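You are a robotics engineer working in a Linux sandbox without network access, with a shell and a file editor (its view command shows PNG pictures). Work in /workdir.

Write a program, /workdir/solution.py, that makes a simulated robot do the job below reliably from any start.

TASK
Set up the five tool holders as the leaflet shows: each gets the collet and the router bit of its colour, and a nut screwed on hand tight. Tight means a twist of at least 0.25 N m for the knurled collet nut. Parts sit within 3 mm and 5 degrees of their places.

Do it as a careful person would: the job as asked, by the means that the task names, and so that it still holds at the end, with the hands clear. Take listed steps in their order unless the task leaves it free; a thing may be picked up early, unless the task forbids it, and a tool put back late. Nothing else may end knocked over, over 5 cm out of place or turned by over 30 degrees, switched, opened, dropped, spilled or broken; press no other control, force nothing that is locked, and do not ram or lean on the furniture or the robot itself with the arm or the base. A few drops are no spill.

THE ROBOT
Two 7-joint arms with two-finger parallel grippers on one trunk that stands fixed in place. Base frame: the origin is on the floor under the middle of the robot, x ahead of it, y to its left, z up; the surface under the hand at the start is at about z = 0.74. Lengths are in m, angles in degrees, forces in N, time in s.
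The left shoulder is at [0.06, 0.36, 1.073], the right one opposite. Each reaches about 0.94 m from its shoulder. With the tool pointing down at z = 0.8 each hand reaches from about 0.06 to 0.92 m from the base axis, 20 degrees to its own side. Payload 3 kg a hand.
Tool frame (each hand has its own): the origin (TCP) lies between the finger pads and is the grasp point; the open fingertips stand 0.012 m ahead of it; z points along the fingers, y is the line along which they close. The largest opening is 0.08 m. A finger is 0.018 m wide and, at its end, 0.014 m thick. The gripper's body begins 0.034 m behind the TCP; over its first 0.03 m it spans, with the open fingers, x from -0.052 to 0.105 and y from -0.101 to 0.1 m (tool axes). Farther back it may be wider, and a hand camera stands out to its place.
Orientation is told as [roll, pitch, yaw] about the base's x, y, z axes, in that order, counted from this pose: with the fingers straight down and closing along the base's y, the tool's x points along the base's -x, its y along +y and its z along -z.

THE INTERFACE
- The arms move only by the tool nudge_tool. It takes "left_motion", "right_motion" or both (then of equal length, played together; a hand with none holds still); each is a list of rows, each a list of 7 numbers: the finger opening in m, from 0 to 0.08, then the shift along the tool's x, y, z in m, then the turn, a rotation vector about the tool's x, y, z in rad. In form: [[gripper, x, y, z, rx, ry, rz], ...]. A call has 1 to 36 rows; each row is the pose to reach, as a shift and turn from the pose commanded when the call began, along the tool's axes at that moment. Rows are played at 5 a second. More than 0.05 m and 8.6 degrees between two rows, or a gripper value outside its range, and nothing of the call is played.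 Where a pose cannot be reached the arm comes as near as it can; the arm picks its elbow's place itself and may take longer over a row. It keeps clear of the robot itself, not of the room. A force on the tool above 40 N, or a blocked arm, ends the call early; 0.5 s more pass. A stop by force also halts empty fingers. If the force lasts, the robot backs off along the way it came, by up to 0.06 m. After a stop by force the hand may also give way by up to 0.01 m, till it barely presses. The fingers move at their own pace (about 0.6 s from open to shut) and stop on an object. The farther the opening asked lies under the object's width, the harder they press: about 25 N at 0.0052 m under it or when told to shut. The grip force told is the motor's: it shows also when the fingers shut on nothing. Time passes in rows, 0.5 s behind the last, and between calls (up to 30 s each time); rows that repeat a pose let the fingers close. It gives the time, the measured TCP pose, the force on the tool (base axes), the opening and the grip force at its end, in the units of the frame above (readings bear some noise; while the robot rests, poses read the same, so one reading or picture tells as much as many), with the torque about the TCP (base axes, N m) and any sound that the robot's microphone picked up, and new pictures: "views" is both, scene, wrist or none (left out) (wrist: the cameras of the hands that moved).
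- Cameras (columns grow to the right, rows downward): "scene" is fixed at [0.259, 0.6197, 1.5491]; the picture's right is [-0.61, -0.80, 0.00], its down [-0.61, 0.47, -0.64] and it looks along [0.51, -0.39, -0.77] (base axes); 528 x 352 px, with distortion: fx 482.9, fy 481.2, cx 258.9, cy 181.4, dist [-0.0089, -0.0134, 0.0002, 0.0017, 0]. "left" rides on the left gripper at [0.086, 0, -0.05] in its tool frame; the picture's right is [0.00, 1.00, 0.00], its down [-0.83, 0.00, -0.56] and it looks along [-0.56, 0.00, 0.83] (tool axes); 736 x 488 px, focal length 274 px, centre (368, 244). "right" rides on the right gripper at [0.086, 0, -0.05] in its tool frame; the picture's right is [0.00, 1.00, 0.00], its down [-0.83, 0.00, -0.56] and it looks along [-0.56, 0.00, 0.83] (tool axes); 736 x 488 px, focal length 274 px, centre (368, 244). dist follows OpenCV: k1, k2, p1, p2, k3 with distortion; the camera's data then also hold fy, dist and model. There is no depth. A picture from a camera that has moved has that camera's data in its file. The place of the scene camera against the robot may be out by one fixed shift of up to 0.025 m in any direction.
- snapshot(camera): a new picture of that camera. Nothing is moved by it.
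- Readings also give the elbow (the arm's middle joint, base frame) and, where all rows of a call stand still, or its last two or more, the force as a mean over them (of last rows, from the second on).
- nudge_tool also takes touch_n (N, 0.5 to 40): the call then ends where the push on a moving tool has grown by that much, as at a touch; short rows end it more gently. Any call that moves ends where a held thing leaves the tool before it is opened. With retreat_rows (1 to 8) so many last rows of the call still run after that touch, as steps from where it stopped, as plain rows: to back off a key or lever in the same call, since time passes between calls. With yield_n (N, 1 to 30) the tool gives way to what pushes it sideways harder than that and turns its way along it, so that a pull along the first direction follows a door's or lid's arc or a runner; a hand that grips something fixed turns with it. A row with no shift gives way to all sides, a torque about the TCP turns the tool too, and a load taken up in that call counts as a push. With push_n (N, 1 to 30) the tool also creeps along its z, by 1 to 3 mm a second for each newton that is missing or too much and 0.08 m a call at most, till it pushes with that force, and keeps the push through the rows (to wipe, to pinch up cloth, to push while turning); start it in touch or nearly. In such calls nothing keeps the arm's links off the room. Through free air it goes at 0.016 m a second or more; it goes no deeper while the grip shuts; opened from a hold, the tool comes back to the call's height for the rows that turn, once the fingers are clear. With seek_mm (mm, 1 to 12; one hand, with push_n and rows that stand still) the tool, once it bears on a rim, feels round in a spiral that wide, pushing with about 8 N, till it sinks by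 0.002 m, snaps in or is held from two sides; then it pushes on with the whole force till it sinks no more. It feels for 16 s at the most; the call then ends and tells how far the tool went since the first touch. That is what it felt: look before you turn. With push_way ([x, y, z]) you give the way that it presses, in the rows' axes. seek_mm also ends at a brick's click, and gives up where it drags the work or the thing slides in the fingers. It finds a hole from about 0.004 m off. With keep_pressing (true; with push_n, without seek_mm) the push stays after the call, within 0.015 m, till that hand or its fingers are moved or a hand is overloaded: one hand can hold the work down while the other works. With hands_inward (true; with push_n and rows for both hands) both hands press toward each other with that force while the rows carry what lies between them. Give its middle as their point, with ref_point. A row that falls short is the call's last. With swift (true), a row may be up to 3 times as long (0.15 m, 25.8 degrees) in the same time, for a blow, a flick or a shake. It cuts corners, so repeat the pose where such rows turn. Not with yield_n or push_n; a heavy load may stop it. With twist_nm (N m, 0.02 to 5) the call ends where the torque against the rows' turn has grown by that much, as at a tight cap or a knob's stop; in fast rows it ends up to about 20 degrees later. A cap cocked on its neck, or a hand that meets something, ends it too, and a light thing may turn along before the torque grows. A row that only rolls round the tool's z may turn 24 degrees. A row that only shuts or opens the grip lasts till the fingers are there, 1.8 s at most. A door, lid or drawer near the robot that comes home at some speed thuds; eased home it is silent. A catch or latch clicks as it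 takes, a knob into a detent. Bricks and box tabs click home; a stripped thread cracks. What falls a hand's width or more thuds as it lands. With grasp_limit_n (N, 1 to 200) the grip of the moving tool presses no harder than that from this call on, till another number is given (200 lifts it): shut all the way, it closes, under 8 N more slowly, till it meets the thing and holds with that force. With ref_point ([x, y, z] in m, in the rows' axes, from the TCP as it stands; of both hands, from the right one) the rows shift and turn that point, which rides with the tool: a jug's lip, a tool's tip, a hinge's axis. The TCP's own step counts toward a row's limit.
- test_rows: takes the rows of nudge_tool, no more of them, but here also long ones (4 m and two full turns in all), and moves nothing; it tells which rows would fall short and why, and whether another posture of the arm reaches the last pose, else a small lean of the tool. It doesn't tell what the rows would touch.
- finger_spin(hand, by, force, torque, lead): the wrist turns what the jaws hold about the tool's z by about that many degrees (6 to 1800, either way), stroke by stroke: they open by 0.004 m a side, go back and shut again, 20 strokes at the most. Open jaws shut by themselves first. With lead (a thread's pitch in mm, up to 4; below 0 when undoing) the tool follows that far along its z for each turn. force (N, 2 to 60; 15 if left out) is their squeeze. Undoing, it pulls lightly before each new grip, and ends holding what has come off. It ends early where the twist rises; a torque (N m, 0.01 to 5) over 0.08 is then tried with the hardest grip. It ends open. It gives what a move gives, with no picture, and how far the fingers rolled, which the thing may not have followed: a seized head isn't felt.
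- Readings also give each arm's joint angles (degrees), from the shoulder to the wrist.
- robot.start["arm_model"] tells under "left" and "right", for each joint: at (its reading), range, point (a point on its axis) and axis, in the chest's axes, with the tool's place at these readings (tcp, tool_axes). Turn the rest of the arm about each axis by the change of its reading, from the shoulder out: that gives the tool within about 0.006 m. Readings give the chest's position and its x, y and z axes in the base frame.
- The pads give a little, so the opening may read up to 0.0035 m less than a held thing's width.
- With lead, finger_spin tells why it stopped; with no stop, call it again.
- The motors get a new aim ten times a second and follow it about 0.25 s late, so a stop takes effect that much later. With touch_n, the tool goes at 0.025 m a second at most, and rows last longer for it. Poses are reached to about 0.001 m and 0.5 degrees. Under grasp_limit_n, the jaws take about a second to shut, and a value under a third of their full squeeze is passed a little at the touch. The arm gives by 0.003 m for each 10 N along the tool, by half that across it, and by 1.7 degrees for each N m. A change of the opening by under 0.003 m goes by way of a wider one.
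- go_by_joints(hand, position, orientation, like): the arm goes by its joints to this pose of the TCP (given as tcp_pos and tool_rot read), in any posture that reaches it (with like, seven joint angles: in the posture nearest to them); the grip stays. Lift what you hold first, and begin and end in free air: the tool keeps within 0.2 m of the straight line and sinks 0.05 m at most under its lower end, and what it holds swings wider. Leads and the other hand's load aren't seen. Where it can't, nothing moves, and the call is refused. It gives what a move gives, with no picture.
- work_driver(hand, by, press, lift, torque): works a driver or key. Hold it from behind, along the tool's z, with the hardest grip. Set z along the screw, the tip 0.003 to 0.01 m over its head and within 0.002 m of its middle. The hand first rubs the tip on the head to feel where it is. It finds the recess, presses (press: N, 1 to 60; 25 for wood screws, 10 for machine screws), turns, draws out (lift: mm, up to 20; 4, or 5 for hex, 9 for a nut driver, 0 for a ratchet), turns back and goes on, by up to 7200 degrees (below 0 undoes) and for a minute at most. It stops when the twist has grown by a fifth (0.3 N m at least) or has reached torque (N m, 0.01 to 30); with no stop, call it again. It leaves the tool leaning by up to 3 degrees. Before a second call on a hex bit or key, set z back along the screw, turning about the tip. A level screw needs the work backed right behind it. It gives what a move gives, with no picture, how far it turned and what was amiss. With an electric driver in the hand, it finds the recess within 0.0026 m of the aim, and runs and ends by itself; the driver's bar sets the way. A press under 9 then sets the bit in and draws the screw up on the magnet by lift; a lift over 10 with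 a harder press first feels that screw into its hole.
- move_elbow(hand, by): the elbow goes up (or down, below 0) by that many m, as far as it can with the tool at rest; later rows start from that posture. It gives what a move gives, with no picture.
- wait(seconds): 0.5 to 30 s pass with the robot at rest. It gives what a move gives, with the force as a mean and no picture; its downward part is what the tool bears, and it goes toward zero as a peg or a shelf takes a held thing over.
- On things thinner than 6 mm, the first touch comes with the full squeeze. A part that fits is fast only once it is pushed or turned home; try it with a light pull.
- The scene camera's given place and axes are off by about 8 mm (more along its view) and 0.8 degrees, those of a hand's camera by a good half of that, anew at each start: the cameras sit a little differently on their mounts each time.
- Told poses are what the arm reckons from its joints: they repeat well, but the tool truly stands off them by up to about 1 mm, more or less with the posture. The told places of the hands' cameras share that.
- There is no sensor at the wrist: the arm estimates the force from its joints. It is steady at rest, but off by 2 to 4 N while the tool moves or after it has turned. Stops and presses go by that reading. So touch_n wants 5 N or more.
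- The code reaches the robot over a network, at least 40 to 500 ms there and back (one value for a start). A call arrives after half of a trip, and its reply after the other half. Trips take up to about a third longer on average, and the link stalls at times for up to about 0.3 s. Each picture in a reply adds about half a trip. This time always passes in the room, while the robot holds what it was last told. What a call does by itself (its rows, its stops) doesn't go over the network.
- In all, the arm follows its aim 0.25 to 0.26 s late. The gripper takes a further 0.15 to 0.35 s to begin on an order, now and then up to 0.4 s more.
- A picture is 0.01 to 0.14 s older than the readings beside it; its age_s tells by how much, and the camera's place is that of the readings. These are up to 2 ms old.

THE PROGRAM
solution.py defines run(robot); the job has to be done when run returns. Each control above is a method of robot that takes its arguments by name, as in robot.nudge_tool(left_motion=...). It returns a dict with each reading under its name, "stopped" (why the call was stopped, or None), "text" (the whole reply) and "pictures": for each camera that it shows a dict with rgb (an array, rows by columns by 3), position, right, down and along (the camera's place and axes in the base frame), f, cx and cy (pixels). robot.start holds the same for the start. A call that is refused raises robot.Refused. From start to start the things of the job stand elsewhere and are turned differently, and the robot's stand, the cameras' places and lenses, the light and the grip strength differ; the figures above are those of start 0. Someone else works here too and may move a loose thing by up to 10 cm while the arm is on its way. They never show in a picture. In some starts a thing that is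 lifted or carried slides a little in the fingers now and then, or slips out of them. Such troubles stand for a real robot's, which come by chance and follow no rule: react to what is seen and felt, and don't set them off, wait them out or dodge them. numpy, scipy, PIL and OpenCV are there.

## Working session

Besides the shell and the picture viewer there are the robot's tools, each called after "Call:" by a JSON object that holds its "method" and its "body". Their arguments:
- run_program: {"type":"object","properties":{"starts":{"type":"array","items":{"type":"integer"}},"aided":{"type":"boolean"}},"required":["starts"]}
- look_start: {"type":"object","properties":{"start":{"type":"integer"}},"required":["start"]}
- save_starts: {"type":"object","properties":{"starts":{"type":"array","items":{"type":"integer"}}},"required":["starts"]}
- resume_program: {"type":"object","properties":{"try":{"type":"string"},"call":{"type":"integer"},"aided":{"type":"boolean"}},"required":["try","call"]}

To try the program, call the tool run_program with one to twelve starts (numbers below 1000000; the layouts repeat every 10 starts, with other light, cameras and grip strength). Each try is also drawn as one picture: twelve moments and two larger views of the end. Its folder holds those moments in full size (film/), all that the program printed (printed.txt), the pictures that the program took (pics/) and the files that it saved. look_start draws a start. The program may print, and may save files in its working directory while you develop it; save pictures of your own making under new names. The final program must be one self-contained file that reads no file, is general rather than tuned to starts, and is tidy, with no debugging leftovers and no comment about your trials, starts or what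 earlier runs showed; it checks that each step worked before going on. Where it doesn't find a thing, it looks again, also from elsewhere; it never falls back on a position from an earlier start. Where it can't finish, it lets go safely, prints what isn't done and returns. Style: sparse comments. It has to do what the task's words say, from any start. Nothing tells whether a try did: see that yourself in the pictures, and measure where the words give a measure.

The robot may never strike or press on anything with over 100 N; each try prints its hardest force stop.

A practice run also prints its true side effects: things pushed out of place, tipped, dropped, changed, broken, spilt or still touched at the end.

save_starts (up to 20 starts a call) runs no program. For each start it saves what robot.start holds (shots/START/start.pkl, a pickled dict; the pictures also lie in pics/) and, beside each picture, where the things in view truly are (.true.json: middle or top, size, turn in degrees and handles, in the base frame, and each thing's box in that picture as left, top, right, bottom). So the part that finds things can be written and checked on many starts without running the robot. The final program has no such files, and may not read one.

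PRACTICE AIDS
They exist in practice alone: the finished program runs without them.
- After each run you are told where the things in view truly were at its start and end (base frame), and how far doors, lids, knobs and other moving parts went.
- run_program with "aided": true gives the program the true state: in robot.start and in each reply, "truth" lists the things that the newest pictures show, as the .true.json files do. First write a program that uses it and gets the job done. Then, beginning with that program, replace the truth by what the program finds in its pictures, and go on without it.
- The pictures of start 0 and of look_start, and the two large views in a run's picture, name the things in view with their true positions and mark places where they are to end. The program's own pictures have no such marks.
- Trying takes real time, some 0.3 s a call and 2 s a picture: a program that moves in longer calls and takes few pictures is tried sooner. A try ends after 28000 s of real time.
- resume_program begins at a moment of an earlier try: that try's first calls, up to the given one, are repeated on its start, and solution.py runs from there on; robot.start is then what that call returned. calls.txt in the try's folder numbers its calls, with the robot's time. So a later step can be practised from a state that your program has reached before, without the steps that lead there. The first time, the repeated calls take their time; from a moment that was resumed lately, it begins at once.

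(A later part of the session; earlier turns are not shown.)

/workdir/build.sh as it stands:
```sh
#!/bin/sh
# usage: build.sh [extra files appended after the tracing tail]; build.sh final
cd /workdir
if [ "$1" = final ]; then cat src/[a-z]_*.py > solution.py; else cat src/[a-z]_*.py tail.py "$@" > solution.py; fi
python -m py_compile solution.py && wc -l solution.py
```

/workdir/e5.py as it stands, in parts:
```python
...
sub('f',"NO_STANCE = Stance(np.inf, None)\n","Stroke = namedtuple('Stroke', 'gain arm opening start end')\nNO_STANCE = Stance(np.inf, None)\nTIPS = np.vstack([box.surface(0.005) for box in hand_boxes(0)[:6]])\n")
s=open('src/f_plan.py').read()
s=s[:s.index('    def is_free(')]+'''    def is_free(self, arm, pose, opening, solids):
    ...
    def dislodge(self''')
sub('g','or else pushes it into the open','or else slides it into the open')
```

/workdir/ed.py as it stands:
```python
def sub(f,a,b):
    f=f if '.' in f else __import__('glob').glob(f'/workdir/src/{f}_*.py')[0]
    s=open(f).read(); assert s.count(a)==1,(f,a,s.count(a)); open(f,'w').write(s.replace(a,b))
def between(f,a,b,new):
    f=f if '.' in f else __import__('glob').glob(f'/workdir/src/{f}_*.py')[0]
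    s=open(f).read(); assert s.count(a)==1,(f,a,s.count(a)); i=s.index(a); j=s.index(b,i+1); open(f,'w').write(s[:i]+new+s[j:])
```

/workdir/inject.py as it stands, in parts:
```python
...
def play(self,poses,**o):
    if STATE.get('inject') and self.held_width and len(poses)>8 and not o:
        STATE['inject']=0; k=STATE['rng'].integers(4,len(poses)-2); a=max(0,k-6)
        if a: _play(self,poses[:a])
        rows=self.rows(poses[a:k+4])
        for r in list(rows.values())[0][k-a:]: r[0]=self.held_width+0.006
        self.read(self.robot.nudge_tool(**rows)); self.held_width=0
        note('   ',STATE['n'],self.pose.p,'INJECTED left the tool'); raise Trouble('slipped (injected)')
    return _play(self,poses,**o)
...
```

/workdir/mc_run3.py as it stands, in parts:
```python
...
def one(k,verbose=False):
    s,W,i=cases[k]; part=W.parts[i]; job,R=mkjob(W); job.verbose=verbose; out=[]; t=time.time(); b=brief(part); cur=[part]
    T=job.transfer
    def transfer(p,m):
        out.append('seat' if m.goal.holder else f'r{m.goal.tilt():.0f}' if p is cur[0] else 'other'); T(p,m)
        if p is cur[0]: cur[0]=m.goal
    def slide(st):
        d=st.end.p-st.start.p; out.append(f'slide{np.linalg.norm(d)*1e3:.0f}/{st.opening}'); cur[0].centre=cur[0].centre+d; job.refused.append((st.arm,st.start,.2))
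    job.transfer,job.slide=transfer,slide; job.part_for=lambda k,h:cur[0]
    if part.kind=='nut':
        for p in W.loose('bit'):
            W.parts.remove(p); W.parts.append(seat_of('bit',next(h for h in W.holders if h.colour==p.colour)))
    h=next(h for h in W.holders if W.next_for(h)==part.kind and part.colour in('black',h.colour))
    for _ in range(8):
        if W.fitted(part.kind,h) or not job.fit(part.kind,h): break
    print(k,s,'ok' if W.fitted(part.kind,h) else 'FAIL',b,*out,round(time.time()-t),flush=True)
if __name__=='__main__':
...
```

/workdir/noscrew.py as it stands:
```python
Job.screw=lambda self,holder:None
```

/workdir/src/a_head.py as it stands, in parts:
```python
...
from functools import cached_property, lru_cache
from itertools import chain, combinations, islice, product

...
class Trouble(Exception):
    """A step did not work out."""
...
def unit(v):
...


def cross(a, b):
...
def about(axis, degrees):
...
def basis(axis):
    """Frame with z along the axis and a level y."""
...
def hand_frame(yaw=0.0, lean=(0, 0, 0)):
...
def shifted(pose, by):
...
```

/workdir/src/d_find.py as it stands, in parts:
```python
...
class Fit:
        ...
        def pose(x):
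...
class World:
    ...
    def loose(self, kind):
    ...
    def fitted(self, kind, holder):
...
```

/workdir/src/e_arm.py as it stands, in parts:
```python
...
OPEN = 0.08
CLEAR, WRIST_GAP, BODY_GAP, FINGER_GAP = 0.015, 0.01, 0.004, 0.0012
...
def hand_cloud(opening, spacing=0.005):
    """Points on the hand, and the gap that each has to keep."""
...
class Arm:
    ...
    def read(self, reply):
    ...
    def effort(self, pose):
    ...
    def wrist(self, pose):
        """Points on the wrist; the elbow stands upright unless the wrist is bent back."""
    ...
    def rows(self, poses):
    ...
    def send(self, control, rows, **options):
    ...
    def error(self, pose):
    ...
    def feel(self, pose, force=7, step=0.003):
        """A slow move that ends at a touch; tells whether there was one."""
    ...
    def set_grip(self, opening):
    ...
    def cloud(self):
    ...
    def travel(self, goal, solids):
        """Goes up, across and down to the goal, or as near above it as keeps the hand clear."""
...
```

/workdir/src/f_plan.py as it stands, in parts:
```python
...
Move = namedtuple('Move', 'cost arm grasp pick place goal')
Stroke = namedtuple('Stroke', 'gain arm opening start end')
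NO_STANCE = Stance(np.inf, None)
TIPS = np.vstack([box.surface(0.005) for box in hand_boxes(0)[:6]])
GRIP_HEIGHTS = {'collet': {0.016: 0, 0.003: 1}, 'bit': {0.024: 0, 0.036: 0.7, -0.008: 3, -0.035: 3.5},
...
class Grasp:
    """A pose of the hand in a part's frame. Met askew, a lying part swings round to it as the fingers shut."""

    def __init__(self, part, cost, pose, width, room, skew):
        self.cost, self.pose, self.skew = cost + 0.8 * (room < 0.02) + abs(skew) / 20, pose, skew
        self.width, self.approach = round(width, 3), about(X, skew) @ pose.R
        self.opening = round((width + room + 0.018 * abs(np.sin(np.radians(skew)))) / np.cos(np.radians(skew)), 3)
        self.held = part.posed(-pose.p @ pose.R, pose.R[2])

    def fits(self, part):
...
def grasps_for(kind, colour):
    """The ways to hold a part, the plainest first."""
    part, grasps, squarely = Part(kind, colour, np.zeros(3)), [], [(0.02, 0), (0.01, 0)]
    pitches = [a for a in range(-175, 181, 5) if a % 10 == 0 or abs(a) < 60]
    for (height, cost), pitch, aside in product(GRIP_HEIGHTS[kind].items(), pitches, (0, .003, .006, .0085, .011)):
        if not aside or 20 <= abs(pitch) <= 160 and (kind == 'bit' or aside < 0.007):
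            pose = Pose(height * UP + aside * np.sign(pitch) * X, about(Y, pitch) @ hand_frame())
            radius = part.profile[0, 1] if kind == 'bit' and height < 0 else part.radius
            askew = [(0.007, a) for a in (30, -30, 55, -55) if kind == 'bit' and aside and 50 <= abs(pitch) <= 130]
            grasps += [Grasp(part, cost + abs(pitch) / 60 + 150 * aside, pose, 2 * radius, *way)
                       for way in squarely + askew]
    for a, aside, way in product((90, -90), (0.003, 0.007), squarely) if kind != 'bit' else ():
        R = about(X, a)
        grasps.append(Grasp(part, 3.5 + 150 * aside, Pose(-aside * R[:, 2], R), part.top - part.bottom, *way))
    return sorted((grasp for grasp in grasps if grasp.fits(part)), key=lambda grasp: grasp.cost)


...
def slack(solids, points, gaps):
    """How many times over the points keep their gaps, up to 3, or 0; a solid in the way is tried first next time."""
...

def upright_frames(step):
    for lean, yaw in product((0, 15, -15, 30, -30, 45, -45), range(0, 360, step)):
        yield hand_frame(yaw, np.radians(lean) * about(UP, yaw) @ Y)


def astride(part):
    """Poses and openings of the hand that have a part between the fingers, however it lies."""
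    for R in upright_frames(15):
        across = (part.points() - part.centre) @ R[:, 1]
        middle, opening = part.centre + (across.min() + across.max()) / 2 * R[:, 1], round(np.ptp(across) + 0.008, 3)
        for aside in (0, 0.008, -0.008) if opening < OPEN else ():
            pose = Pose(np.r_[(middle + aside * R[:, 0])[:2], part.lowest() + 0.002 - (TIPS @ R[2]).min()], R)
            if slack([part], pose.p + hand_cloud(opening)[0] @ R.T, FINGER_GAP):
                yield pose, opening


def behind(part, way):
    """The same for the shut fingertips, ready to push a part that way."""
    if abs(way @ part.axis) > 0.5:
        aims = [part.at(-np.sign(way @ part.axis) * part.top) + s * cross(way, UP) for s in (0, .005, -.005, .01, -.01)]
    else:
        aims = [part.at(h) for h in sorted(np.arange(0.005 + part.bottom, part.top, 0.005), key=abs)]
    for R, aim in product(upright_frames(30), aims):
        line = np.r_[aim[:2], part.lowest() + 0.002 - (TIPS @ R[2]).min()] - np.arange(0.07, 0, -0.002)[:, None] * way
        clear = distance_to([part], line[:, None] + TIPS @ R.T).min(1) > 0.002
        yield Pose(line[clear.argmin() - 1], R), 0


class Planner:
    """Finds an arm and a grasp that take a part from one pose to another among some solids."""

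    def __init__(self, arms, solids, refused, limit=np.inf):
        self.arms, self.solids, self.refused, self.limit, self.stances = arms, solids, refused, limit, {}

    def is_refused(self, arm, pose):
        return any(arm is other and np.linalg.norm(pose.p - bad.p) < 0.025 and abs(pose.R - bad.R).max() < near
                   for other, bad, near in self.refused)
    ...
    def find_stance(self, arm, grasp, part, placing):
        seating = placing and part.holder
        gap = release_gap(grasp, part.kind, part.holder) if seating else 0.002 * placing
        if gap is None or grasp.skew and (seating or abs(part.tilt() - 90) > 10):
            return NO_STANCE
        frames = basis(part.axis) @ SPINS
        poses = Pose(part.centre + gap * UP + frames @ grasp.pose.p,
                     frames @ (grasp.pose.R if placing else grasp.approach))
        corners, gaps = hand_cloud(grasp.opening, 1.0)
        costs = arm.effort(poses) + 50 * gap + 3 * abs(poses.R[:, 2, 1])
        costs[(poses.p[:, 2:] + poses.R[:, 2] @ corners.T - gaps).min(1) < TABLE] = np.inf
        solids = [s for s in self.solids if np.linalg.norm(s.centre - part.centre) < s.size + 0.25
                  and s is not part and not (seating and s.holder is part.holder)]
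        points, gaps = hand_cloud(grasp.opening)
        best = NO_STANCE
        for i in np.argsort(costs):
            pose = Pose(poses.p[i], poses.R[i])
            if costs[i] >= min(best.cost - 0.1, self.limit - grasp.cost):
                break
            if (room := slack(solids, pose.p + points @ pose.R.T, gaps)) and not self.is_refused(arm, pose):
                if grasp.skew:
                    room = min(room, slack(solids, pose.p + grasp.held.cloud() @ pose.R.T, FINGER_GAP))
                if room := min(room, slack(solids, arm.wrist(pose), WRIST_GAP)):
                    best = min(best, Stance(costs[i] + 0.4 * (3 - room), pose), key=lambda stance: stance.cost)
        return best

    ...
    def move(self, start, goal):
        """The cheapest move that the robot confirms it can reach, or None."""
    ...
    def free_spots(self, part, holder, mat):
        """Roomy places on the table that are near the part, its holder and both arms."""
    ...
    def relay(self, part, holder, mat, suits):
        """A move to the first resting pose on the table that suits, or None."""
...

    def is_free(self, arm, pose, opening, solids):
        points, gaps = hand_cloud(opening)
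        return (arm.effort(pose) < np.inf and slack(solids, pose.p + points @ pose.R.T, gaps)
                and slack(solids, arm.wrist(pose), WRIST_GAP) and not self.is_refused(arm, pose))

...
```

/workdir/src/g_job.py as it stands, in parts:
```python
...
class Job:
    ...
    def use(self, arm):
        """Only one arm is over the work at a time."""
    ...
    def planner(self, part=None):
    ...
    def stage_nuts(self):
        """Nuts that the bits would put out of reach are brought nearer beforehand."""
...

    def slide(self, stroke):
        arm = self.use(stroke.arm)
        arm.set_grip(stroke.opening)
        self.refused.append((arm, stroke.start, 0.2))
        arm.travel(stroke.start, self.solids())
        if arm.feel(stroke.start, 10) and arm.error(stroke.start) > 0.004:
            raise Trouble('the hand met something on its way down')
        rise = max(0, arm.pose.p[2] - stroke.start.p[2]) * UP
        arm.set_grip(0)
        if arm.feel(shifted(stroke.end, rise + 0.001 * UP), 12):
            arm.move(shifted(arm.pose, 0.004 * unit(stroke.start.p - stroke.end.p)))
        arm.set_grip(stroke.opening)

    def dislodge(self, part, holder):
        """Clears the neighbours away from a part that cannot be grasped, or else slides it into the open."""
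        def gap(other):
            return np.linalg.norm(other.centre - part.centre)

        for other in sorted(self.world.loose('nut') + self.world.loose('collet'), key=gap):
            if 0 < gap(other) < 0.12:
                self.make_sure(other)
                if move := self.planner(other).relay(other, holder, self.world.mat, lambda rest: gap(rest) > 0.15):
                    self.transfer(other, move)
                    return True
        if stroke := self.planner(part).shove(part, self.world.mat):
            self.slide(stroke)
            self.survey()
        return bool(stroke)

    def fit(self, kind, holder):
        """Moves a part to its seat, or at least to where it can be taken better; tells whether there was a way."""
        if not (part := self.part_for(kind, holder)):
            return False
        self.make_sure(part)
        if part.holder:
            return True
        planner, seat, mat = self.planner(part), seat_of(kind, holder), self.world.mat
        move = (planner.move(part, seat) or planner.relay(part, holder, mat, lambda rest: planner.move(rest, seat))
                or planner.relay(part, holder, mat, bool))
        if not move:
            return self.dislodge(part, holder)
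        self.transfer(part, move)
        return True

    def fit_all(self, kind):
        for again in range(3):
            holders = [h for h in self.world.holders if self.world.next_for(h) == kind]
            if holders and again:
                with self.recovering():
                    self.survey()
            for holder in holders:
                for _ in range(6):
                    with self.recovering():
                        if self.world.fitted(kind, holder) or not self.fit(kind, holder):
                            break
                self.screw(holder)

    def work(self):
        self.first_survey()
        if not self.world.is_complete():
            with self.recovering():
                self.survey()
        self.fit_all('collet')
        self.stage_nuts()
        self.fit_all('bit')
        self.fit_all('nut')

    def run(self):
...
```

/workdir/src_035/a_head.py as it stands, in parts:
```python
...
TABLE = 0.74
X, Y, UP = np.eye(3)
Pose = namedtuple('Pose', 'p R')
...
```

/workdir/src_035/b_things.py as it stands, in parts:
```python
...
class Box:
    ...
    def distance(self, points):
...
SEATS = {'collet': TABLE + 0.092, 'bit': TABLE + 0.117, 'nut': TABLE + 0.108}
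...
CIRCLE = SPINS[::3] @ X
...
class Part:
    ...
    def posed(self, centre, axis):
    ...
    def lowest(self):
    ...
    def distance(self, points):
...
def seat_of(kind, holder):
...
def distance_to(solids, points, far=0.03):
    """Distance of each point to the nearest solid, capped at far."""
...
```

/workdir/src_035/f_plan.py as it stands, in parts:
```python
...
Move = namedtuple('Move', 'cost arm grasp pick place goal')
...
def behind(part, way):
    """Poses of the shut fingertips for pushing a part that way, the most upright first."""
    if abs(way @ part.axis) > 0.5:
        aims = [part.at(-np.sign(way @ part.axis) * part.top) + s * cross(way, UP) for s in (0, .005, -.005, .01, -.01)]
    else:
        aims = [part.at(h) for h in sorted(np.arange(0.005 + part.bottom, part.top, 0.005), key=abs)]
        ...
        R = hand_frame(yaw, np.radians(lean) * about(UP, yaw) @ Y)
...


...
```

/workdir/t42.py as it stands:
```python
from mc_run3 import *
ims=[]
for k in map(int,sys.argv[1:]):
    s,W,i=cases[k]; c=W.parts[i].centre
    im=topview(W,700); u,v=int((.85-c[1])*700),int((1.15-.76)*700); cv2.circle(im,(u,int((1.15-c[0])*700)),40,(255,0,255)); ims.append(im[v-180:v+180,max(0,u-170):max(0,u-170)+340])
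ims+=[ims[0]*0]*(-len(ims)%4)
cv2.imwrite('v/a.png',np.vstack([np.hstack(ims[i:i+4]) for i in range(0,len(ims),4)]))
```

View /workdir/v/a.png

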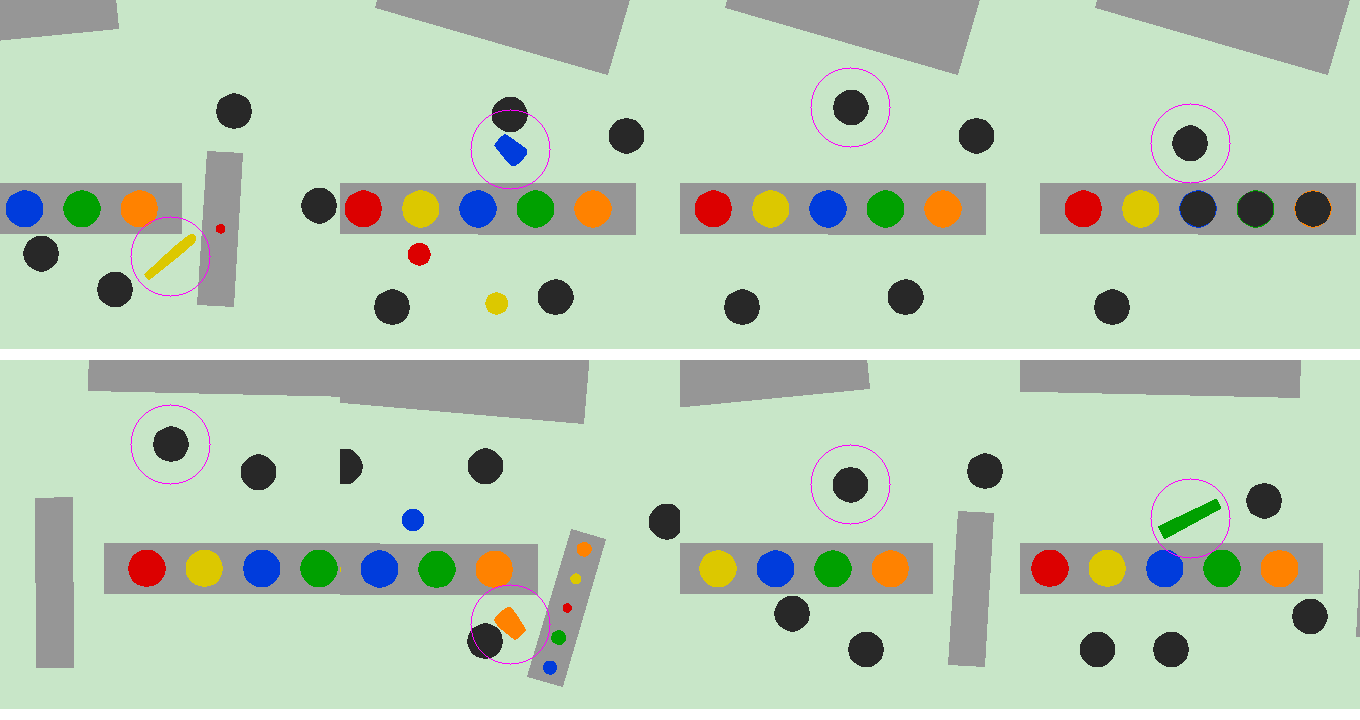

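```bash
cd /workdir && cat o0.txt o1.txt > mc3_a.txt; grep -c " ok " mc3_a.txt; grep -v " ok " mc3_a.txt | awk '$1>78'; pkill -f mc_run3; cat > e6.py <<'EOF'
from ed import *
between('f','def upright_frames(step):','class Planner:','''def astride(part):
    """Poses and openings of the hand that have a part between the fingers, however it lies."""
    for R, aside in product(ATTITUDES, (0, 0.008, -0.008)):
        across = (part.points() - part.centre) @ R[:, 1]
        opening = round(np.ptp(across) + 0.008, 3)
        if opening < OPEN:
            points = hand_cloud(opening)[0] @ R.T
            place = part.centre + R @ (aside, (across.min() + across.max()) / 2, 0)
            place[2] = part.lowest() + 0.002 - points[:, 2].min()
            if place[2] < part.centre[2] + 0.01 and slack([part], place + points, FINGER_GAP):
                yield Pose(place, R), opening


def behind(part, way):
    """The same for the shut fingertips, ready to push a part that way."""
    frame = np.c_[way, cross(UP, way), UP]
    body = (part.cloud() - part.centre) @ frame
    for R in ATTITUDES:
        tips = TIPS @ R.T @ frame
        height = body[:, 2].min() + 0.002 - tips[:, 2].min()
        tips = tips[tips[:, 2] + height < 0.005]
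        for aside in sorted(np.linspace(body[:, 1].min(), body[:, 1].max(), 7), key=abs):
            rear = body[abs(body[:, 1] - aside) < abs(tips[:, 1]).max() + 0.004, 0].min()
            yield Pose(part.centre + frame @ (rear - tips[:, 0].max() - 0.002, aside, height), R), 0


''')
sub('f',"TIPS = np.vstack","""ATTITUDES = sorted((hand_frame(yaw, np.radians(about(UP, yaw) @ (roll, lean, 0))) for yaw, roll, lean in product(
    range(0, 360, 15), (0, 12, -12, 30, -30), (0, 12, -12, 25, -25, 40, -40))), key=lambda R: R[2, 2])
TIPS = np.vstack""")
sub('f',"'gain arm opening start end'","'arm opening start end'")
s=open('src/f_plan.py').read()
s=s[:s.index('    def is_free(')]+'''    def arms_for(self, pose, opening, solids):
        """The arms that can hold their hand in that pose."""
        points, gaps = hand_cloud(opening)
        arms = self.arms if slack(solids, pose.p + points @ pose.R.T, gaps) else []
        return [arm for arm in arms if arm.effort(pose) < np.inf and not self.is_refused(arm, pose)
                and slack(solids, arm.wrist(pose), WRIST_GAP)]

    def shove(self, part, mat):
        """The stroke by which the fingertips best slide a part into the open, or None."""
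        solids = [s for s in self.solids if np.linalg.norm(s.centre - part.centre) < s.size + 0.4]
        with_table = [Box(mat.centre - UP, mat.half + (0.05, 0.05, 0), mat.R), *solids]
        best, most, pinches, lengths = None, 0.001, list(astride(part)), np.arange(0, 0.25, 0.005)
        for heading in (0, 180, 90, 270, 35, 145, 215, 325, 70, 110, 250, 290):
            way = about(UP, heading) @ basis(part.axis)[:, 1]
            steps = lengths[:, None] * way
            places = part.centre + steps
            room = distance_to(solids, places[:, None] + np.vstack([0.03 * CIRCLE, 0.07 * CIRCLE]), 0.04).mean(1)
            far = np.min([np.linalg.norm(places - arm.shoulder, axis=1) for arm in self.arms], 0)
            gains = room - mat.distance(places).clip(-0.08) - far.clip(0.83) - 0.05 * lengths
            gains -= gains[0]
            gains[np.cumsum(distance_to(solids, part.cloud() + steps[:, None]).min(1) < -0.002) > 0] = 0
            starts = ((arm, opening, pose) for pose, opening in chain(pinches, behind(part, way))
                      for arm in self.arms_for(pose, opening, with_table))
            for arm, opening, start in islice(starts, 6 * (gains.max() > most)):
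                for step, gain in zip(steps, gains[:gains.argmax() + 1] * (1 if opening else 0.7)):
                    if arm not in self.arms_for(shifted(start, step), opening, with_table):
                        break
                    if gain > most:
                        best, most = Stroke(arm, opening, start, shifted(start, step)), gain
        return best
'''
open('src/f_plan.py','w').write(s)
sub('g','''        for again in range(3):
            holders''','''        for again in range(2):
            holders''')
sub('g','''        self.fit_all('bit')
        self.fit_all('nut')
''','''        for kind in ('bit', *SEATS, *SEATS):  # a part that was hemmed in may have come free since
            self.fit_all(kind)
''')
EOF
python e6.py; export OPENBLAS_NUM_THREADS=1; F=$(grep -v " ok " mc3_a.txt | awk '{print $1}'); echo $F | tr ' ' '\n' | xargs -P2 -n3 python mc_run3.py s
```

```text
79
88 31 FAIL <green bit [0.786 0.041 0.749] t88 h-85> 69
87 31 FAIL <orange bit [ 0.715 -0.129  0.75 ] t88 h170> 18
16 30 ok <yellow bit [ 0.652 -0.049  0.747] t88 h-49> other slide80/0 r88 seat 95
64 36 FAIL <black nut [0.814 0.021 0.753] t180 h100> 97
68 38 FAIL <black nut [0.898 0.139 0.753] t0 h0> 58
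78 31 ok <orange collet [ 0.641 -0.079  0.754] t82 h42> other slide60/0.045 seat 31
52 36 FAIL <blue collet [ 0.805 -0.036  0.754] t82 h-134> other slide75/0.054 other slide25/0.055 slide60/0.053 slide10/0.05 95
56 36 FAIL <black nut [ 0.865 -0.023  0.753] t0 h0> 75
88 31 FAIL <green bit [0.786 0.041 0.749] t88 h-85> slide15/0 slide10/0 slide15/0 116
71 38 FAIL <green bit [ 0.792 -0.027  0.749] t88 h117> other slide10/0 76
87 31 FAIL <orange bit [ 0.715 -0.129  0.75 ] t88 h170> 19
19 30 FAIL <black nut [0.84  0.052 0.753] t0 h0> 89
69 38 FAIL <black nut [0.897 0.038 0.753] t0 h0> 71
```

```bash
cd /workdir && sed -i "s/; job.refused.append((st.arm,st.start,.2))/; job.refused.append((st.arm,st.start,.2)); verbose and print('slide',st.arm.name,d,brief(cur[0]))/" mc_run3.py; export OPENBLAS_NUM_THREADS=1; python t42.py 87 88 52 64;  python mc_run3.py v 52
```

```text
<black nut [ 0.855 -0.035  0.753] t0 h0> 2.7 r g[ 0. 15.] b-25 o0.07 (t25 y50) (t25 y-45) <black nut [ 0.605 -0.21   0.753] t0 h0> 49 rows h [16 49 40 37 42 49 68 71 59 34 17 16 15] 1.7
slide right [ 0.0143 -0.0736  0.    ] <blue collet [ 0.819 -0.11   0.754] t82 h-134>
<black nut [ 0.824 -0.202  0.753] t0 h0> 0.6 r g[ 0. 15.] b-5 o0.07 (t5 y-50) (t5 y15) <black nut [0.635 0.03  0.753] t0 h0> 52 rows h [15 61 61 49 66 66 60 40 40 40 40 45 31] 1.1
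slide right [-0.0174 -0.018   0.    ] <blue collet [ 0.802 -0.128  0.754] t82 h-134>
slide right [ 0.0114 -0.0589  0.    ] <blue collet [ 0.813 -0.187  0.754] t82 h-134>
slide right [-0.0041 -0.0091  0.    ] <blue collet [ 0.809 -0.196  0.754] t82 h-134>
52 36 FAIL <blue collet [ 0.805 -0.036  0.754] t82 h-134> other slide75/0.054 other slide25/0.055 slide60/0.053 slide10/0.05 91
```

View /workdir/v/a.png

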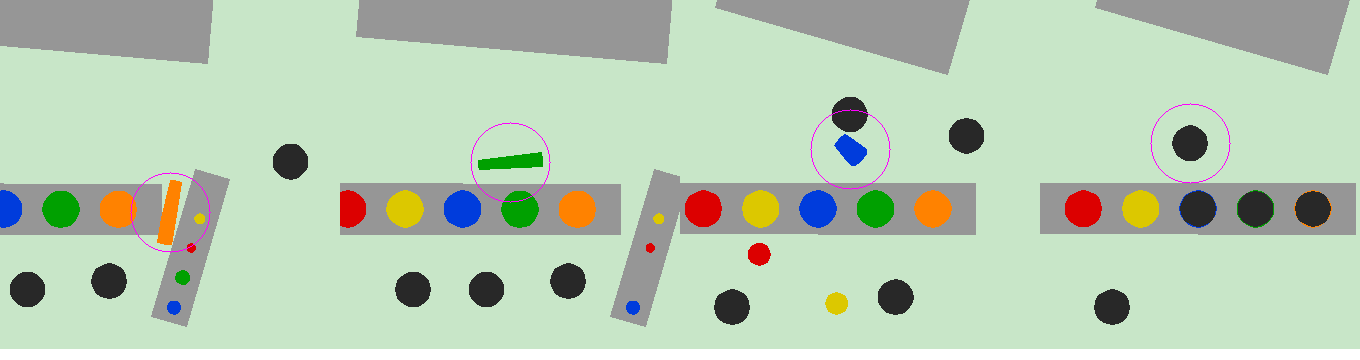

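```bash
cd /workdir && cp -r src src_036a && cat > e7.py <<'EOF'
from ed import *
between('f','def astride(part):','def behind','')
sub('f','"""The same for the shut fingertips, ready to push a part that way."""','"""Poses of the shut fingertips for pushing a part that way, the most upright first."""')
sub('f',"'arm opening start end'","'arm start end'")
sub('f','''    def arms_for(self, pose, opening, solids):
        """The arms that can hold their hand in that pose."""
        points, gaps = hand_cloud(opening)''','''    def arms_for(self, pose, solids):
        """The arms that can hold their shut hand in that pose."""
        points, gaps = hand_cloud(0)''')
sub('f',"best, most, pinches, lengths = None, 0.001, list(astride(part)), np","best, most, lengths = None, 0.001, np")
sub('f','best slide a part','best push a part')
between('f','            starts = ((arm, opening','        return best','''            starts = ((arm, pose) for pose in behind(part, way) for arm in self.arms_for(pose, with_table))
            for arm, start in islice(starts, 12 * (gains.max() > most)):
                for step, gain in zip(steps, gains[:gains.argmax() + 1]):
                    if arm not in self.arms_for(shifted(start, step), with_table):
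                        break
                    if gain > most:
                        best, most = Stroke(arm, start, shifted(start, step)), gain
''')
sub('f',"np.vstack([0.03 * CIRCLE, 0.07 * CIRCLE])","np.vstack([0.04 * CIRCLE, 0.09 * CIRCLE])")
sub('f',"0.05 * lengths","0.03 * lengths")
between('g','    def slide(self','    def dislodge','''    def push(self, arm, start, end):
        self.refused.append((arm, start, 0.2))
        self.use(arm).set_grip(0)
        arm.travel(start, self.solids())
        if arm.feel(start, 10) and arm.error(start) > 0.004:
            raise Trouble('the hand met something on its way down')
        if arm.feel(shifted(end, max(0, arm.pose.p[2] - start.p[2] + 0.001) * UP), 12):
            arm.move(shifted(arm.pose, 0.004 * unit(start.p - end.p)))

''')
sub('g','self.slide(stroke)','self.push(*stroke)')
sub('g','or else slides it','or else pushes it')
sub('f',"def __init__(self, part, cost, pose, width, room, skew):","def __init__(self, part, cost, pose, width, room, skew=0, oblique=False):")
sub('f',"self.cost, self.pose, self.skew = cost + 0.8 * (room < 0.02) + abs(skew) / 20, pose, skew","self.cost, self.pose, self.sure = cost + 0.8 * (room < 0.02) + abs(skew) / 20, pose, not (skew or oblique)")
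sub('f',"or grasp.skew and (seating","or not grasp.sure and (seating")
sub('f',"                if grasp.skew:","                if not grasp.sure:")
sub('f','''    return sorted((grasp for''','''    for a, b, lean in product((90, -90), range(-75, 76, 15), (0, 12, -12, 25, -25)) if kind != 'bit' else ():
        R = about(X, a) @ about(UP, b) @ about(Y, lean)
        across = part.shape @ R[:, 1]
        pose = Pose(R @ (0, (across.min() + across.max()) / 2, -0.003), R)
        grasps.append(Grasp(part, 5 + abs(lean) / 60, pose, np.ptp(across), 0.01, oblique=True))
    return sorted((grasp for''')
sub('mc_run3.py',"def slide(st):\n","def slide(*a):\n        st=Stroke(*a)\n")
sub('mc_run3.py',"/{st.opening}","")
sub('mc_run3.py',"job.slide=","job.push=")
EOF
python e7.py; export OPENBLAS_NUM_THREADS=1; echo 27 55 77 78 52 16 71 88 8 30 70 59| tr ' ' '\n' | xargs -P2 -n3 python mc_run3.py s
```

```text
27 32 ok <orange collet [ 0.658 -0.03   0.754] t82 h-23> r82 seat 16
55 36 ok <yellow collet [ 0.647 -0.077  0.754] t82 h111> r82 seat 18Traceback (most recent call last):
  File "/workdir/mc_run3.py", line 24, in <module>
    for k in sys.argv[2:]: one(int(k))
                           ~~~^^^^^^^^
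  File "/workdir/mc_run3.py", line 18, in one
    if W.fitted(part.kind,h) or not job.fit(part.kind,h): break
                                    ~~~~~~~^^^^^^^^^^^^^
  File "/workdir/src/g_job.py", line 327, in fit
    return self.dislodge(part, holder)
           ~~~~~~~~~~~~~^^^^^^^^^^^^^^
  File "/workdir/src/g_job.py", line 311, in dislodge
    if stroke := self.planner(part).shove(part, self.world.mat):
                 ~~~~~~~~~~~~~~~~~~~~~~~~^^^^^^^^^^^^^^^^^^^^^^
  File "/workdir/src/f_plan.py", line 197, in shove
    for arm, start in islice(starts, 12 * (gains.max() > most)):
                      ~~~~~~^^^^^^^^^^^^^^^^^^^^^^^^^^^^^^^^^^^
  File "/workdir/src/f_plan.py", line 196, in <genexpr>
    starts = ((arm, pose) for pose in behind(part, way) for arm in self.arms_for(pose, with_table))
                                                                   ~~~~~~~~~~~~~^^^^^^^^^^^^^^^^^^
  File "/workdir/src/f_plan.py", line 178, in arms_for
    arms = self.arms if slack(solids, pose.p + points @ pose.R.T, gaps) else []
                                      ^^^^^^
AttributeError: 'tuple' object has no attribute 'p'
Traceback (most recent call last):
  File "/workdir/mc_run3.py", line 24, in <module>
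    for k in sys.argv[2:]: one(int(k))
                           ~~~^^^^^^^^
  File "/workdir/mc_run3.py", line 18, in one
    if W.fitted(part.kind,h) or not job.fit(part.kind,h): break
                                    ~~~~~~~^^^^^^^^^^^^^
  File "/workdir/src/g_job.py", line 327, in fit
    return self.dislodge(part, holder)
           ~~~~~~~~~~~~~^^^^^^^^^^^^^^
  File "/workdir/src/g_job.py", line 311, in dislodge
    if stroke := self.planner(part).shove(part, self.world.mat):
                 ~~~~~~~~~~~~~~~~~~~~~~~~^^^^^^^^^^^^^^^^^^^^^^
  File "/workdir/src/f_plan.py", line 197, in shove
    for arm, start in islice(starts, 12 * (gains.max() > most)):
                      ~~~~~~^^^^^^^^^^^^^^^^^^^^^^^^^^^^^^^^^^^
  File "/workdir/src/f_plan.py", line 196, in <genexpr>
    starts = ((arm, pose) for pose in behind(part, way) for arm in self.arms_for(pose, with_table))
                                                                   ~~~~~~~~~~~~~^^^^^^^^^^^^^^^^^^
  File "/workdir/src/f_plan.py", line 178, in arms_for
    arms = self.arms if slack(solids, pose.p + points @ pose.R.T, gaps) else []
                                      ^^^^^^
AttributeError: 'tuple' object has no attribute 'p'
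Traceback (most recent call last):
  File "/workdir/mc_run3.py", line 24, in <module>
    for k in sys.argv[2:]: one(int(k))
                           ~~~^^^^^^^^
  File "/workdir/mc_run3.py", line 18, in one
    if W.fitted(part.kind,h) or not job.fit(part.kind,h): break
                                    ~~~~~~~^^^^^^^^^^^^^
  File "/workdir/src/g_job.py", line 327, in fit
    return self.dislodge(part, holder)
           ~~~~~~~~~~~~~^^^^^^^^^^^^^^
  File "/workdir/src/g_job.py", line 311, in dislodge
    if stroke := self.planner(part).shove(part, self.world.mat):
                 ~~~~~~~~~~~~~~~~~~~~~~~~^^^^^^^^^^^^^^^^^^^^^^
  File "/workdir/src/f_plan.py", line 197, in shove
    for arm, start in islice(starts, 12 * (gains.max() > most)):
                      ~~~~~~^^^^^^^^^^^^^^^^^^^^^^^^^^^^^^^^^^^
  File "/workdir/src/f_plan.py", line 196, in <genexpr>
    starts = ((arm, pose) for pose in behind(part, way) for arm in self.arms_for(pose, with_table))
                                                                   ~~~~~~~~~~~~~^^^^^^^^^^^^^^^^^^
  File "/workdir/src/f_plan.py", line 178, in arms_for
    arms = self.arms if slack(solids, pose.p + points @ pose.R.T, gaps) else []
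                                      ^^^^^^
AttributeError: 'tuple' object has no attribute 'p'
Traceback (most recent call last):
  File "/workdir/mc_run3.py", line 24, in <module>
    for k in sys.argv[2:]: one(int(k))
                           ~~~^^^^^^^^
  File "/workdir/mc_run3.py", line 18, in one
    if W.fitted(part.kind,h) or not job.fit(part.kind,h): break
                                    ~~~~~~~^^^^^^^^^^^^^
  File "/workdir/src/g_job.py", line 327, in fit
    return self.dislodge(part, holder)
           ~~~~~~~~~~~~~^^^^^^^^^^^^^^
  File "/workdir/src/g_job.py", line 311, in dislodge
    if stroke := self.planner(part).shove(part, self.world.mat):
                 ~~~~~~~~~~~~~~~~~~~~~~~~^^^^^^^^^^^^^^^^^^^^^^
  File "/workdir/src/f_plan.py", line 197, in shove
    for arm, start in islice(starts, 12 * (gains.max() > most)):
                      ~~~~~~^^^^^^^^^^^^^^^^^^^^^^^^^^^^^^^^^^^
  File "/workdir/src/f_plan.py", line 196, in <genexpr>
    starts = ((arm, pose) for pose in behind(part, way) for arm in self.arms_for(pose, with_table))
                                                                   ~~~~~~~~~~~~~^^^^^^^^^^^^^^^^^^
  File "/workdir/src/f_plan.py", line 178, in arms_for
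    arms = self.arms if slack(solids, pose.p + points @ pose.R.T, gaps) else []
                                      ^^^^^^
AttributeError: 'tuple' object has no attribute 'p'
```

```bash
cd /workdir && python -c "
from ed import *
sub('f','aside, height), R), 0','aside, height), R)')"; export OPENBLAS_NUM_THREADS=1; echo 77 78 52 16 71 88 8 30 70 59| tr ' ' '\n' | xargs -P2 -n2 python mc_run3.py s 2>&1 | tail -20
```

```text
77 31 FAIL <orange collet [ 0.671 -0.014  0.754] t82 h101> other 21
78 31 FAIL <orange collet [ 0.641 -0.079  0.754] t82 h42> other slide15 44
52 36 FAIL <blue collet [ 0.805 -0.036  0.754] t82 h-134> other slide20 slide15 82
71 38 FAIL <green bit [ 0.792 -0.027  0.749] t88 h117> other slide10 89
16 30 ok <yellow bit [ 0.652 -0.049  0.747] t88 h-49> other slide110 r88 seat 83
8 30 ok <green bit [ 0.605 -0.07   0.749] t88 h-161> other slide20 r88 seat 99
88 31 FAIL <green bit [0.786 0.041 0.749] t88 h-85> slide15 slide10 slide15 141
30 32 ok <orange bit [ 0.649 -0.159  0.75 ] t88 h-156> slide50 seat 38
70 38 FAIL <orange bit [ 0.808 -0.249  0.75 ] t88 h177> other slide10 45
59 36 ok <yellow bit [ 0.742 -0.268  0.747] t88 h-169> other slide140 seat 63
```

```bash
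cd /workdir && cat > e8.py <<'EOF'
from ed import *
sub('f',"def __init__(self, part, cost, pose, width, room, skew=0, oblique=False):","def __init__(self, part, cost, pose, width, room, skew=0):")
sub('f',"self.cost, self.pose, self.sure = cost + 0.8 * (room < 0.02) + abs(skew) / 20, pose, not (skew or oblique)","self.cost, self.pose, self.skew = cost + 0.8 * (room < 0.02) + abs(skew) / 20, pose, skew")
sub('f',"or not grasp.sure and (seating","or grasp.skew and (seating")
sub('f',"                if not grasp.sure:","                if grasp.skew:")
between('f','    for a, b, lean in product((90','    return sorted((grasp for','')
sub('f','def behind(part','''def pinches(part):
    """Grasps that have a part between the fingers just as it lies, with the hand's pose; the most upright first."""
    frame, least = basis(part.axis), 2 * part.profile[0, 1]
    for R, aside in product(ATTITUDES, (0, 0.006, -0.006)):
        across = (part.points() - part.centre) @ R[:, 1]
        if np.ptp(across) < 2 * part.radius + 0.02:
            opening = round(np.ptp(across) + 0.008, 3)
            offset = R @ (aside, (across.min() + across.max()) / 2, 0)
            offset[2] = part.lowest() - part.centre[2] + 0.002 - (hand_cloud(opening)[0] @ R[2]).min()
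            grasp = Grasp(part, 0, Pose(offset @ frame, frame.T @ R), least, opening - least)
            if offset[2] < 0.008 and grasp.fits(part.posed(np.zeros(3), UP)):
                yield grasp, Pose(part.centre + offset, R)


def behind(part''')
between('f','    def arms_for(','        best, most, lengths','''    def around(self, part):
        return [s for s in self.solids if np.linalg.norm(s.centre - part.centre) < s.size + 0.4]

    def arms_for(self, pose, opening, solids):
        """The arms that can hold their hand in that pose."""
        points, gaps = hand_cloud(opening)
        points = pose.p + points @ pose.R.T
        arms = self.arms if (points[:, 2] - gaps).min() > TABLE and slack(solids, points, gaps) else []
        return [arm for arm in arms if arm.effort(pose) < np.inf and not self.is_refused(arm, pose)
                and slack(solids, arm.wrist(pose), WRIST_GAP)]

    def fish_out(self, part, holder, mat):
        """A move that takes a part to a free spot just as it lies, or None."""
        solids, spots = self.around(part), list(self.free_spots(part, holder, mat))
        for grasp, pose in pinches(part):
            for arm, spot in product(self.arms_for(pose, grasp.opening, solids), spots):
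                by = np.r_[(spot - part.centre)[:2], TABLE - part.lowest()]
                if np.linalg.norm(by) > 0.04 and arm in self.arms_for(shifted(pose, by), grasp.opening, self.solids):
                    return Move(0, arm, grasp, pose, shifted(pose, by), part.posed(part.centre + by, part.axis))

    def shove(self, part, mat):
        """The stroke by which the fingertips best push a part into the open, or None."""
        solids = self.around(part)
''')
sub('f',"self.arms_for(pose, with_table)","self.arms_for(pose, 0, solids)")
sub('f',"self.arms_for(shifted(start, step), with_table)","self.arms_for(shifted(start, step), 0, solids)")
sub('g',"or planner.relay(part, holder, mat, bool))","or planner.relay(part, holder, mat, bool) or planner.fish_out(part, holder, mat))")
EOF
python e8.py; export OPENBLAS_NUM_THREADS=1; python t42.py 70 8 77 71; echo 77 78 52 27 55 87| tr ' ' '\n' | xargs -P2 -n3 python mc_run3.py s 2>&1 | tail -20; python mc_run3.py v 70
```

```text
27 32 ok <orange collet [ 0.658 -0.03   0.754] t82 h-23> r82 seat 12
77 31 ok <orange collet [ 0.671 -0.014  0.754] t82 h101> r82 seat 14
55 36 ok <yellow collet [ 0.647 -0.077  0.754] t82 h111> r82 seat 15
78 31 ok <orange collet [ 0.641 -0.079  0.754] t82 h42> other r82 r82 seat 33
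87 31 FAIL <orange bit [ 0.715 -0.129  0.75 ] t88 h170> 21
52 36 ok <blue collet [ 0.805 -0.036  0.754] t82 h-134> r82 seat 15
<black nut [ 0.817 -0.133  0.753] t0 h0> 0.9 r g[ 0. 15.] b10 o0.07 (t10 y155) (t10 y25) <black nut [ 0.605 -0.105  0.753] t0 h0> 48 rows h [15 16 16 35 54 60 58 48 42 42 42 18] 1.8
slide right [ 0.0092 -0.0039  0.    ] <orange bit [ 0.817 -0.253  0.75 ] t88 h177>
70 38 FAIL <orange bit [ 0.808 -0.249  0.75 ] t88 h177> other slide10 42
```

View /workdir/v/a.png

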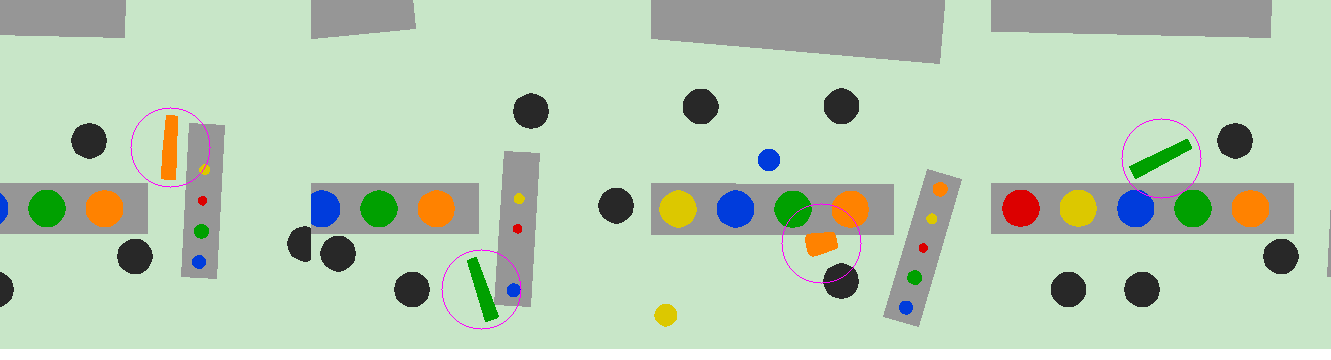

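```bash
cd /workdir && cat > e9.py <<'EOF'
from ed import *
sub('mc_run3.py',"""    if part.kind=='nut':
        for p in W.loose('bit'):
            W.parts.remove(p); W.parts.append(seat_of('bit',next(h for h in W.holders if h.colour==p.colour)))
""","""    def rest():
        for p in W.loose('collet')+W.loose('bit'):
            if p.colour!=part.colour: W.parts.remove(p); W.parts.append(seat_of(p.kind,next(h for h in W.holders if h.colour==p.colour)))
    if part.kind=='nut' and W.loose('bit'): job.stage_nuts(); out.append('|'); rest()
""")
sub('mc_run3.py',"""    for _ in range(8):
        if W.fitted(part.kind,h) or not job.fit(part.kind,h): break
""","""    for again in range(2):
        for _ in range(6):
            if W.fitted(part.kind,h) or not job.fit(part.kind,h): break
        if W.fitted(part.kind,h) or part.kind=='nut': break
        rest(); out.append('|')
""")
EOF
python e9.py; export OPENBLAS_NUM_THREADS=1; (echo 70 87 56 68 19 69 64; seq 89 160) | tr ' ' '\n' | xargs -P2 -n5 python mc_run3.py s > mc3_b.txt 2>&1; grep -c " ok " mc3_b.txt; grep -v " ok " mc3_b.txt | tail -30
```

```text
Still running in the background as job /tmp/bash_jobs.1000/cd98694b9d71 (pid 16886).
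```

```bash
cd /workdir; cat /tmp/bash_jobs.1000/cd98694b9d71/stdout; grep " ok " mc3_b.txt | grep -E "slide|\| [a-z]*[0-9]" ; OPENBLAS_NUM_THREADS=1 python t42.py $(grep FAIL mc3_b.txt | awk '$1>88{print $1}')
```

```text
70
70 38 FAIL <orange bit [ 0.808 -0.249  0.75 ] t88 h177> other slide10 | | 62
69 38 FAIL <black nut [0.897 0.038 0.753] t0 h0> | 79
87 31 FAIL <orange bit [ 0.715 -0.129  0.75 ] t88 h170> | slide10 slide20 | 65
64 36 FAIL <black nut [0.814 0.021 0.753] t180 h100> 70
19 30 FAIL <black nut [0.84  0.052 0.753] t0 h0> 80
122 35 FAIL <orange bit [ 0.744 -0.031  0.75 ] t88 h-176> | | 41
131 37 FAIL <red collet [ 0.92  -0.067  0.754] t82 h166> | | 67
134 37 FAIL <yellow bit [ 0.641 -0.315  0.747] t88 h160> | slide40 | 76
141 37 FAIL <black nut [ 0.799 -0.034  0.753] t180 h-174> 50
89 31 ok <yellow bit [ 0.643 -0.016  0.747] t88 h112> other other slide45 seat 84
107 33 ok <red bit [0.7   0.055 0.746] t88 h-104> other slide70 seat 92
109 33 ok <red bit [ 0.721 -0.118  0.746] t88 h3> slide85 seat 26
126 35 ok <yellow bit [0.666 0.362 0.747] t88 h107> slide65 seat 32
154 39 ok <red bit [ 0.702 -0.08   0.746] t88 h174> slide100 seat 22
```

View /workdir/v/a.png

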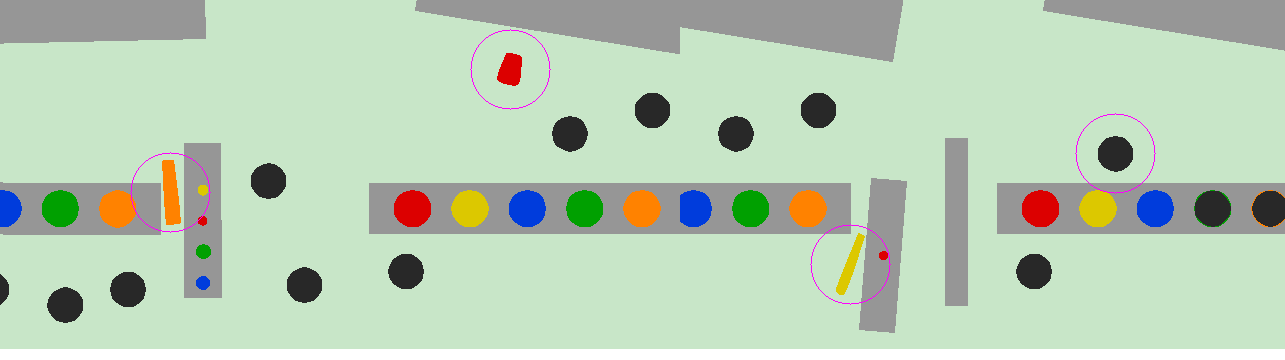

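```bash
cd /workdir && cat > e10.py <<'EOF'
from ed import *
between('f','def behind(part','class Planner','''def behind(part, way, R):
    """Poses of the shut fingertips for pushing a part that way, the most central first."""
    frame = np.c_[way, cross(UP, way), UP]
    body, tips = (part.cloud() - part.centre) @ frame, TIPS @ R.T @ frame
    height = body[:, 2].min() + 0.002 - tips[:, 2].min()
    tips = tips[tips[:, 2] + height < 0.003]
    for aside in sorted(np.linspace(body[:, 1].min(), body[:, 1].max(), 7), key=abs):
        rear = body[abs(body[:, 1] - aside) < np.ptp(tips[:, 1]) / 2 + 0.004, 0].min()
        yield Pose(part.centre + frame @ (rear - tips[:, 0].max() - 0.003, aside - tips[:, 1].mean(), height), R)


''')
s=open('src/f_plan.py').read()
s=s[:s.index('    def shove(')]+'''    def openness(self, part, steps, mat):
        """How well a part would lie for grasping after each of the steps across the table."""
        places, solids = part.centre + steps, self.around(part)
        room = distance_to(solids, places[:, None] + np.vstack([0.04 * CIRCLE, 0.09 * CIRCLE]), 0.04).mean(1)
        far = np.min([np.linalg.norm(places - arm.shoulder, axis=1) for arm in self.arms], 0)
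        blocked = np.cumsum(distance_to(solids, part.cloud() + steps[:, None]).min(1) < -0.003)
        return room - mat.distance(places).clip(-0.08) - 2 * (far - 0.83).clip(0) ** 2 - blocked

    def shove(self, part, mat):
        """The stroke by which the fingertips best push a part into the open, or None."""
        solids, lengths = self.around(part), np.arange(0, 0.25, 0.008)
        best, most = None, 0
        for heading in (0, 180, 90, 270, 35, 145, 215, 325, 70, 110, 250, 290):
            way = about(UP, heading) @ basis(part.axis)[:, 1]
            steps = lengths[:, None] * way
            gains = self.openness(part, steps, mat) - 0.02 * lengths
            gains -= gains[0]
            for R in takewhile(lambda _: gains.max() > most, ATTITUDES):
                starts = ((arm, pose) for pose in behind(part, way, R) for arm in self.arms_for(pose, 0, solids))
                for arm, start in islice(starts, 2):
                    for step, gain in zip(steps, gains[:gains.argmax() + 1]):
                        if arm not in self.arms_for(shifted(start, step), 0, solids):
                            break
                        if gain > most:
                            best, most = Stroke(arm, start, shifted(start, step)), 1.2 * gain
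        return best
'''
open('src/f_plan.py','w').write(s)
sub('a','import chain, combinations, islice, product','import combinations, islice, product, takewhile')
EOF
python e10.py; export OPENBLAS_NUM_THREADS=1; echo 70 87 122 134 71 88 16 89| tr ' ' '\n' | timeout 570 xargs -P2 -n1 python mc_run3.py s 2>&1 | tail -20
```

```text
70 38 ok <orange bit [ 0.808 -0.249  0.75 ] t88 h177> other slide40 r88 seat 64
87 31 ok <orange bit [ 0.715 -0.129  0.75 ] t88 h170> | slide32 slide8 r88 seat 77
134 37 ok <yellow bit [ 0.641 -0.315  0.747] t88 h160> slide40 slide8 r88 seat 97
122 35 ok <orange bit [ 0.744 -0.031  0.75 ] t88 h-176> | slide56 slide16 slide16 seat 152
71 38 FAIL <green bit [ 0.792 -0.027  0.749] t88 h117> other | | 137
88 31 FAIL <green bit [0.786 0.041 0.749] t88 h-85> | | 96
16 30 ok <yellow bit [ 0.652 -0.049  0.747] t88 h-49> other slide80 r88 seat 87
89 31 ok <yellow bit [ 0.643 -0.016  0.747] t88 h112> other other slide40 seat 95
```

```bash
cd /workdir && python - <<'EOF'
from ed import *
sub('inject.py',"for r in list(rows.values())[0][k-a:]: r[0]=self.held_width+0.006","for r in rows[k-a:]: r[0]=self.held_width+0.012")
sub('inject.py',"self.read(self.robot.nudge_tool(**rows))","self.read(self.send(self.robot.nudge_tool,rows))")
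sub('inject.py',"*1e9)))","*1e9)+1))")
EOF
./build.sh noscrew.py inject.py; cp -r src src_036; cat tr.sh
```

```text
1652 solution.py
#!/bin/sh
for d in /workdir/runs/$1_start*; do echo "== ${d##*/} $(tail -n1 $d/log.txt)"; awk '/^> fit|^> stage/{f=$2" "$3" "$4} /left the tool/{match($0,/\[[^]]*\]/); print "  SLIP",f,$1,substr($0,RSTART,RLENGTH)} /^! /{t=substr($0,index($0,"TROUBLE")+8,90); if(t!=last && t!~/slipped/)print "  !",f,t; last=t} /^> /{last=""} /seek_mm/{print "  seek",f,$1,substr($0,index($0,"touch:"))} /^  found/{print} /passed its limit/{print "  FORCE",f,$1} /Traceback/{print}' $d/log.txt | sed 's/ t0 h0//g; s/  */ /g; s/ missing \[\]//' | cut -c1-${2:-170} | uniq; done
```

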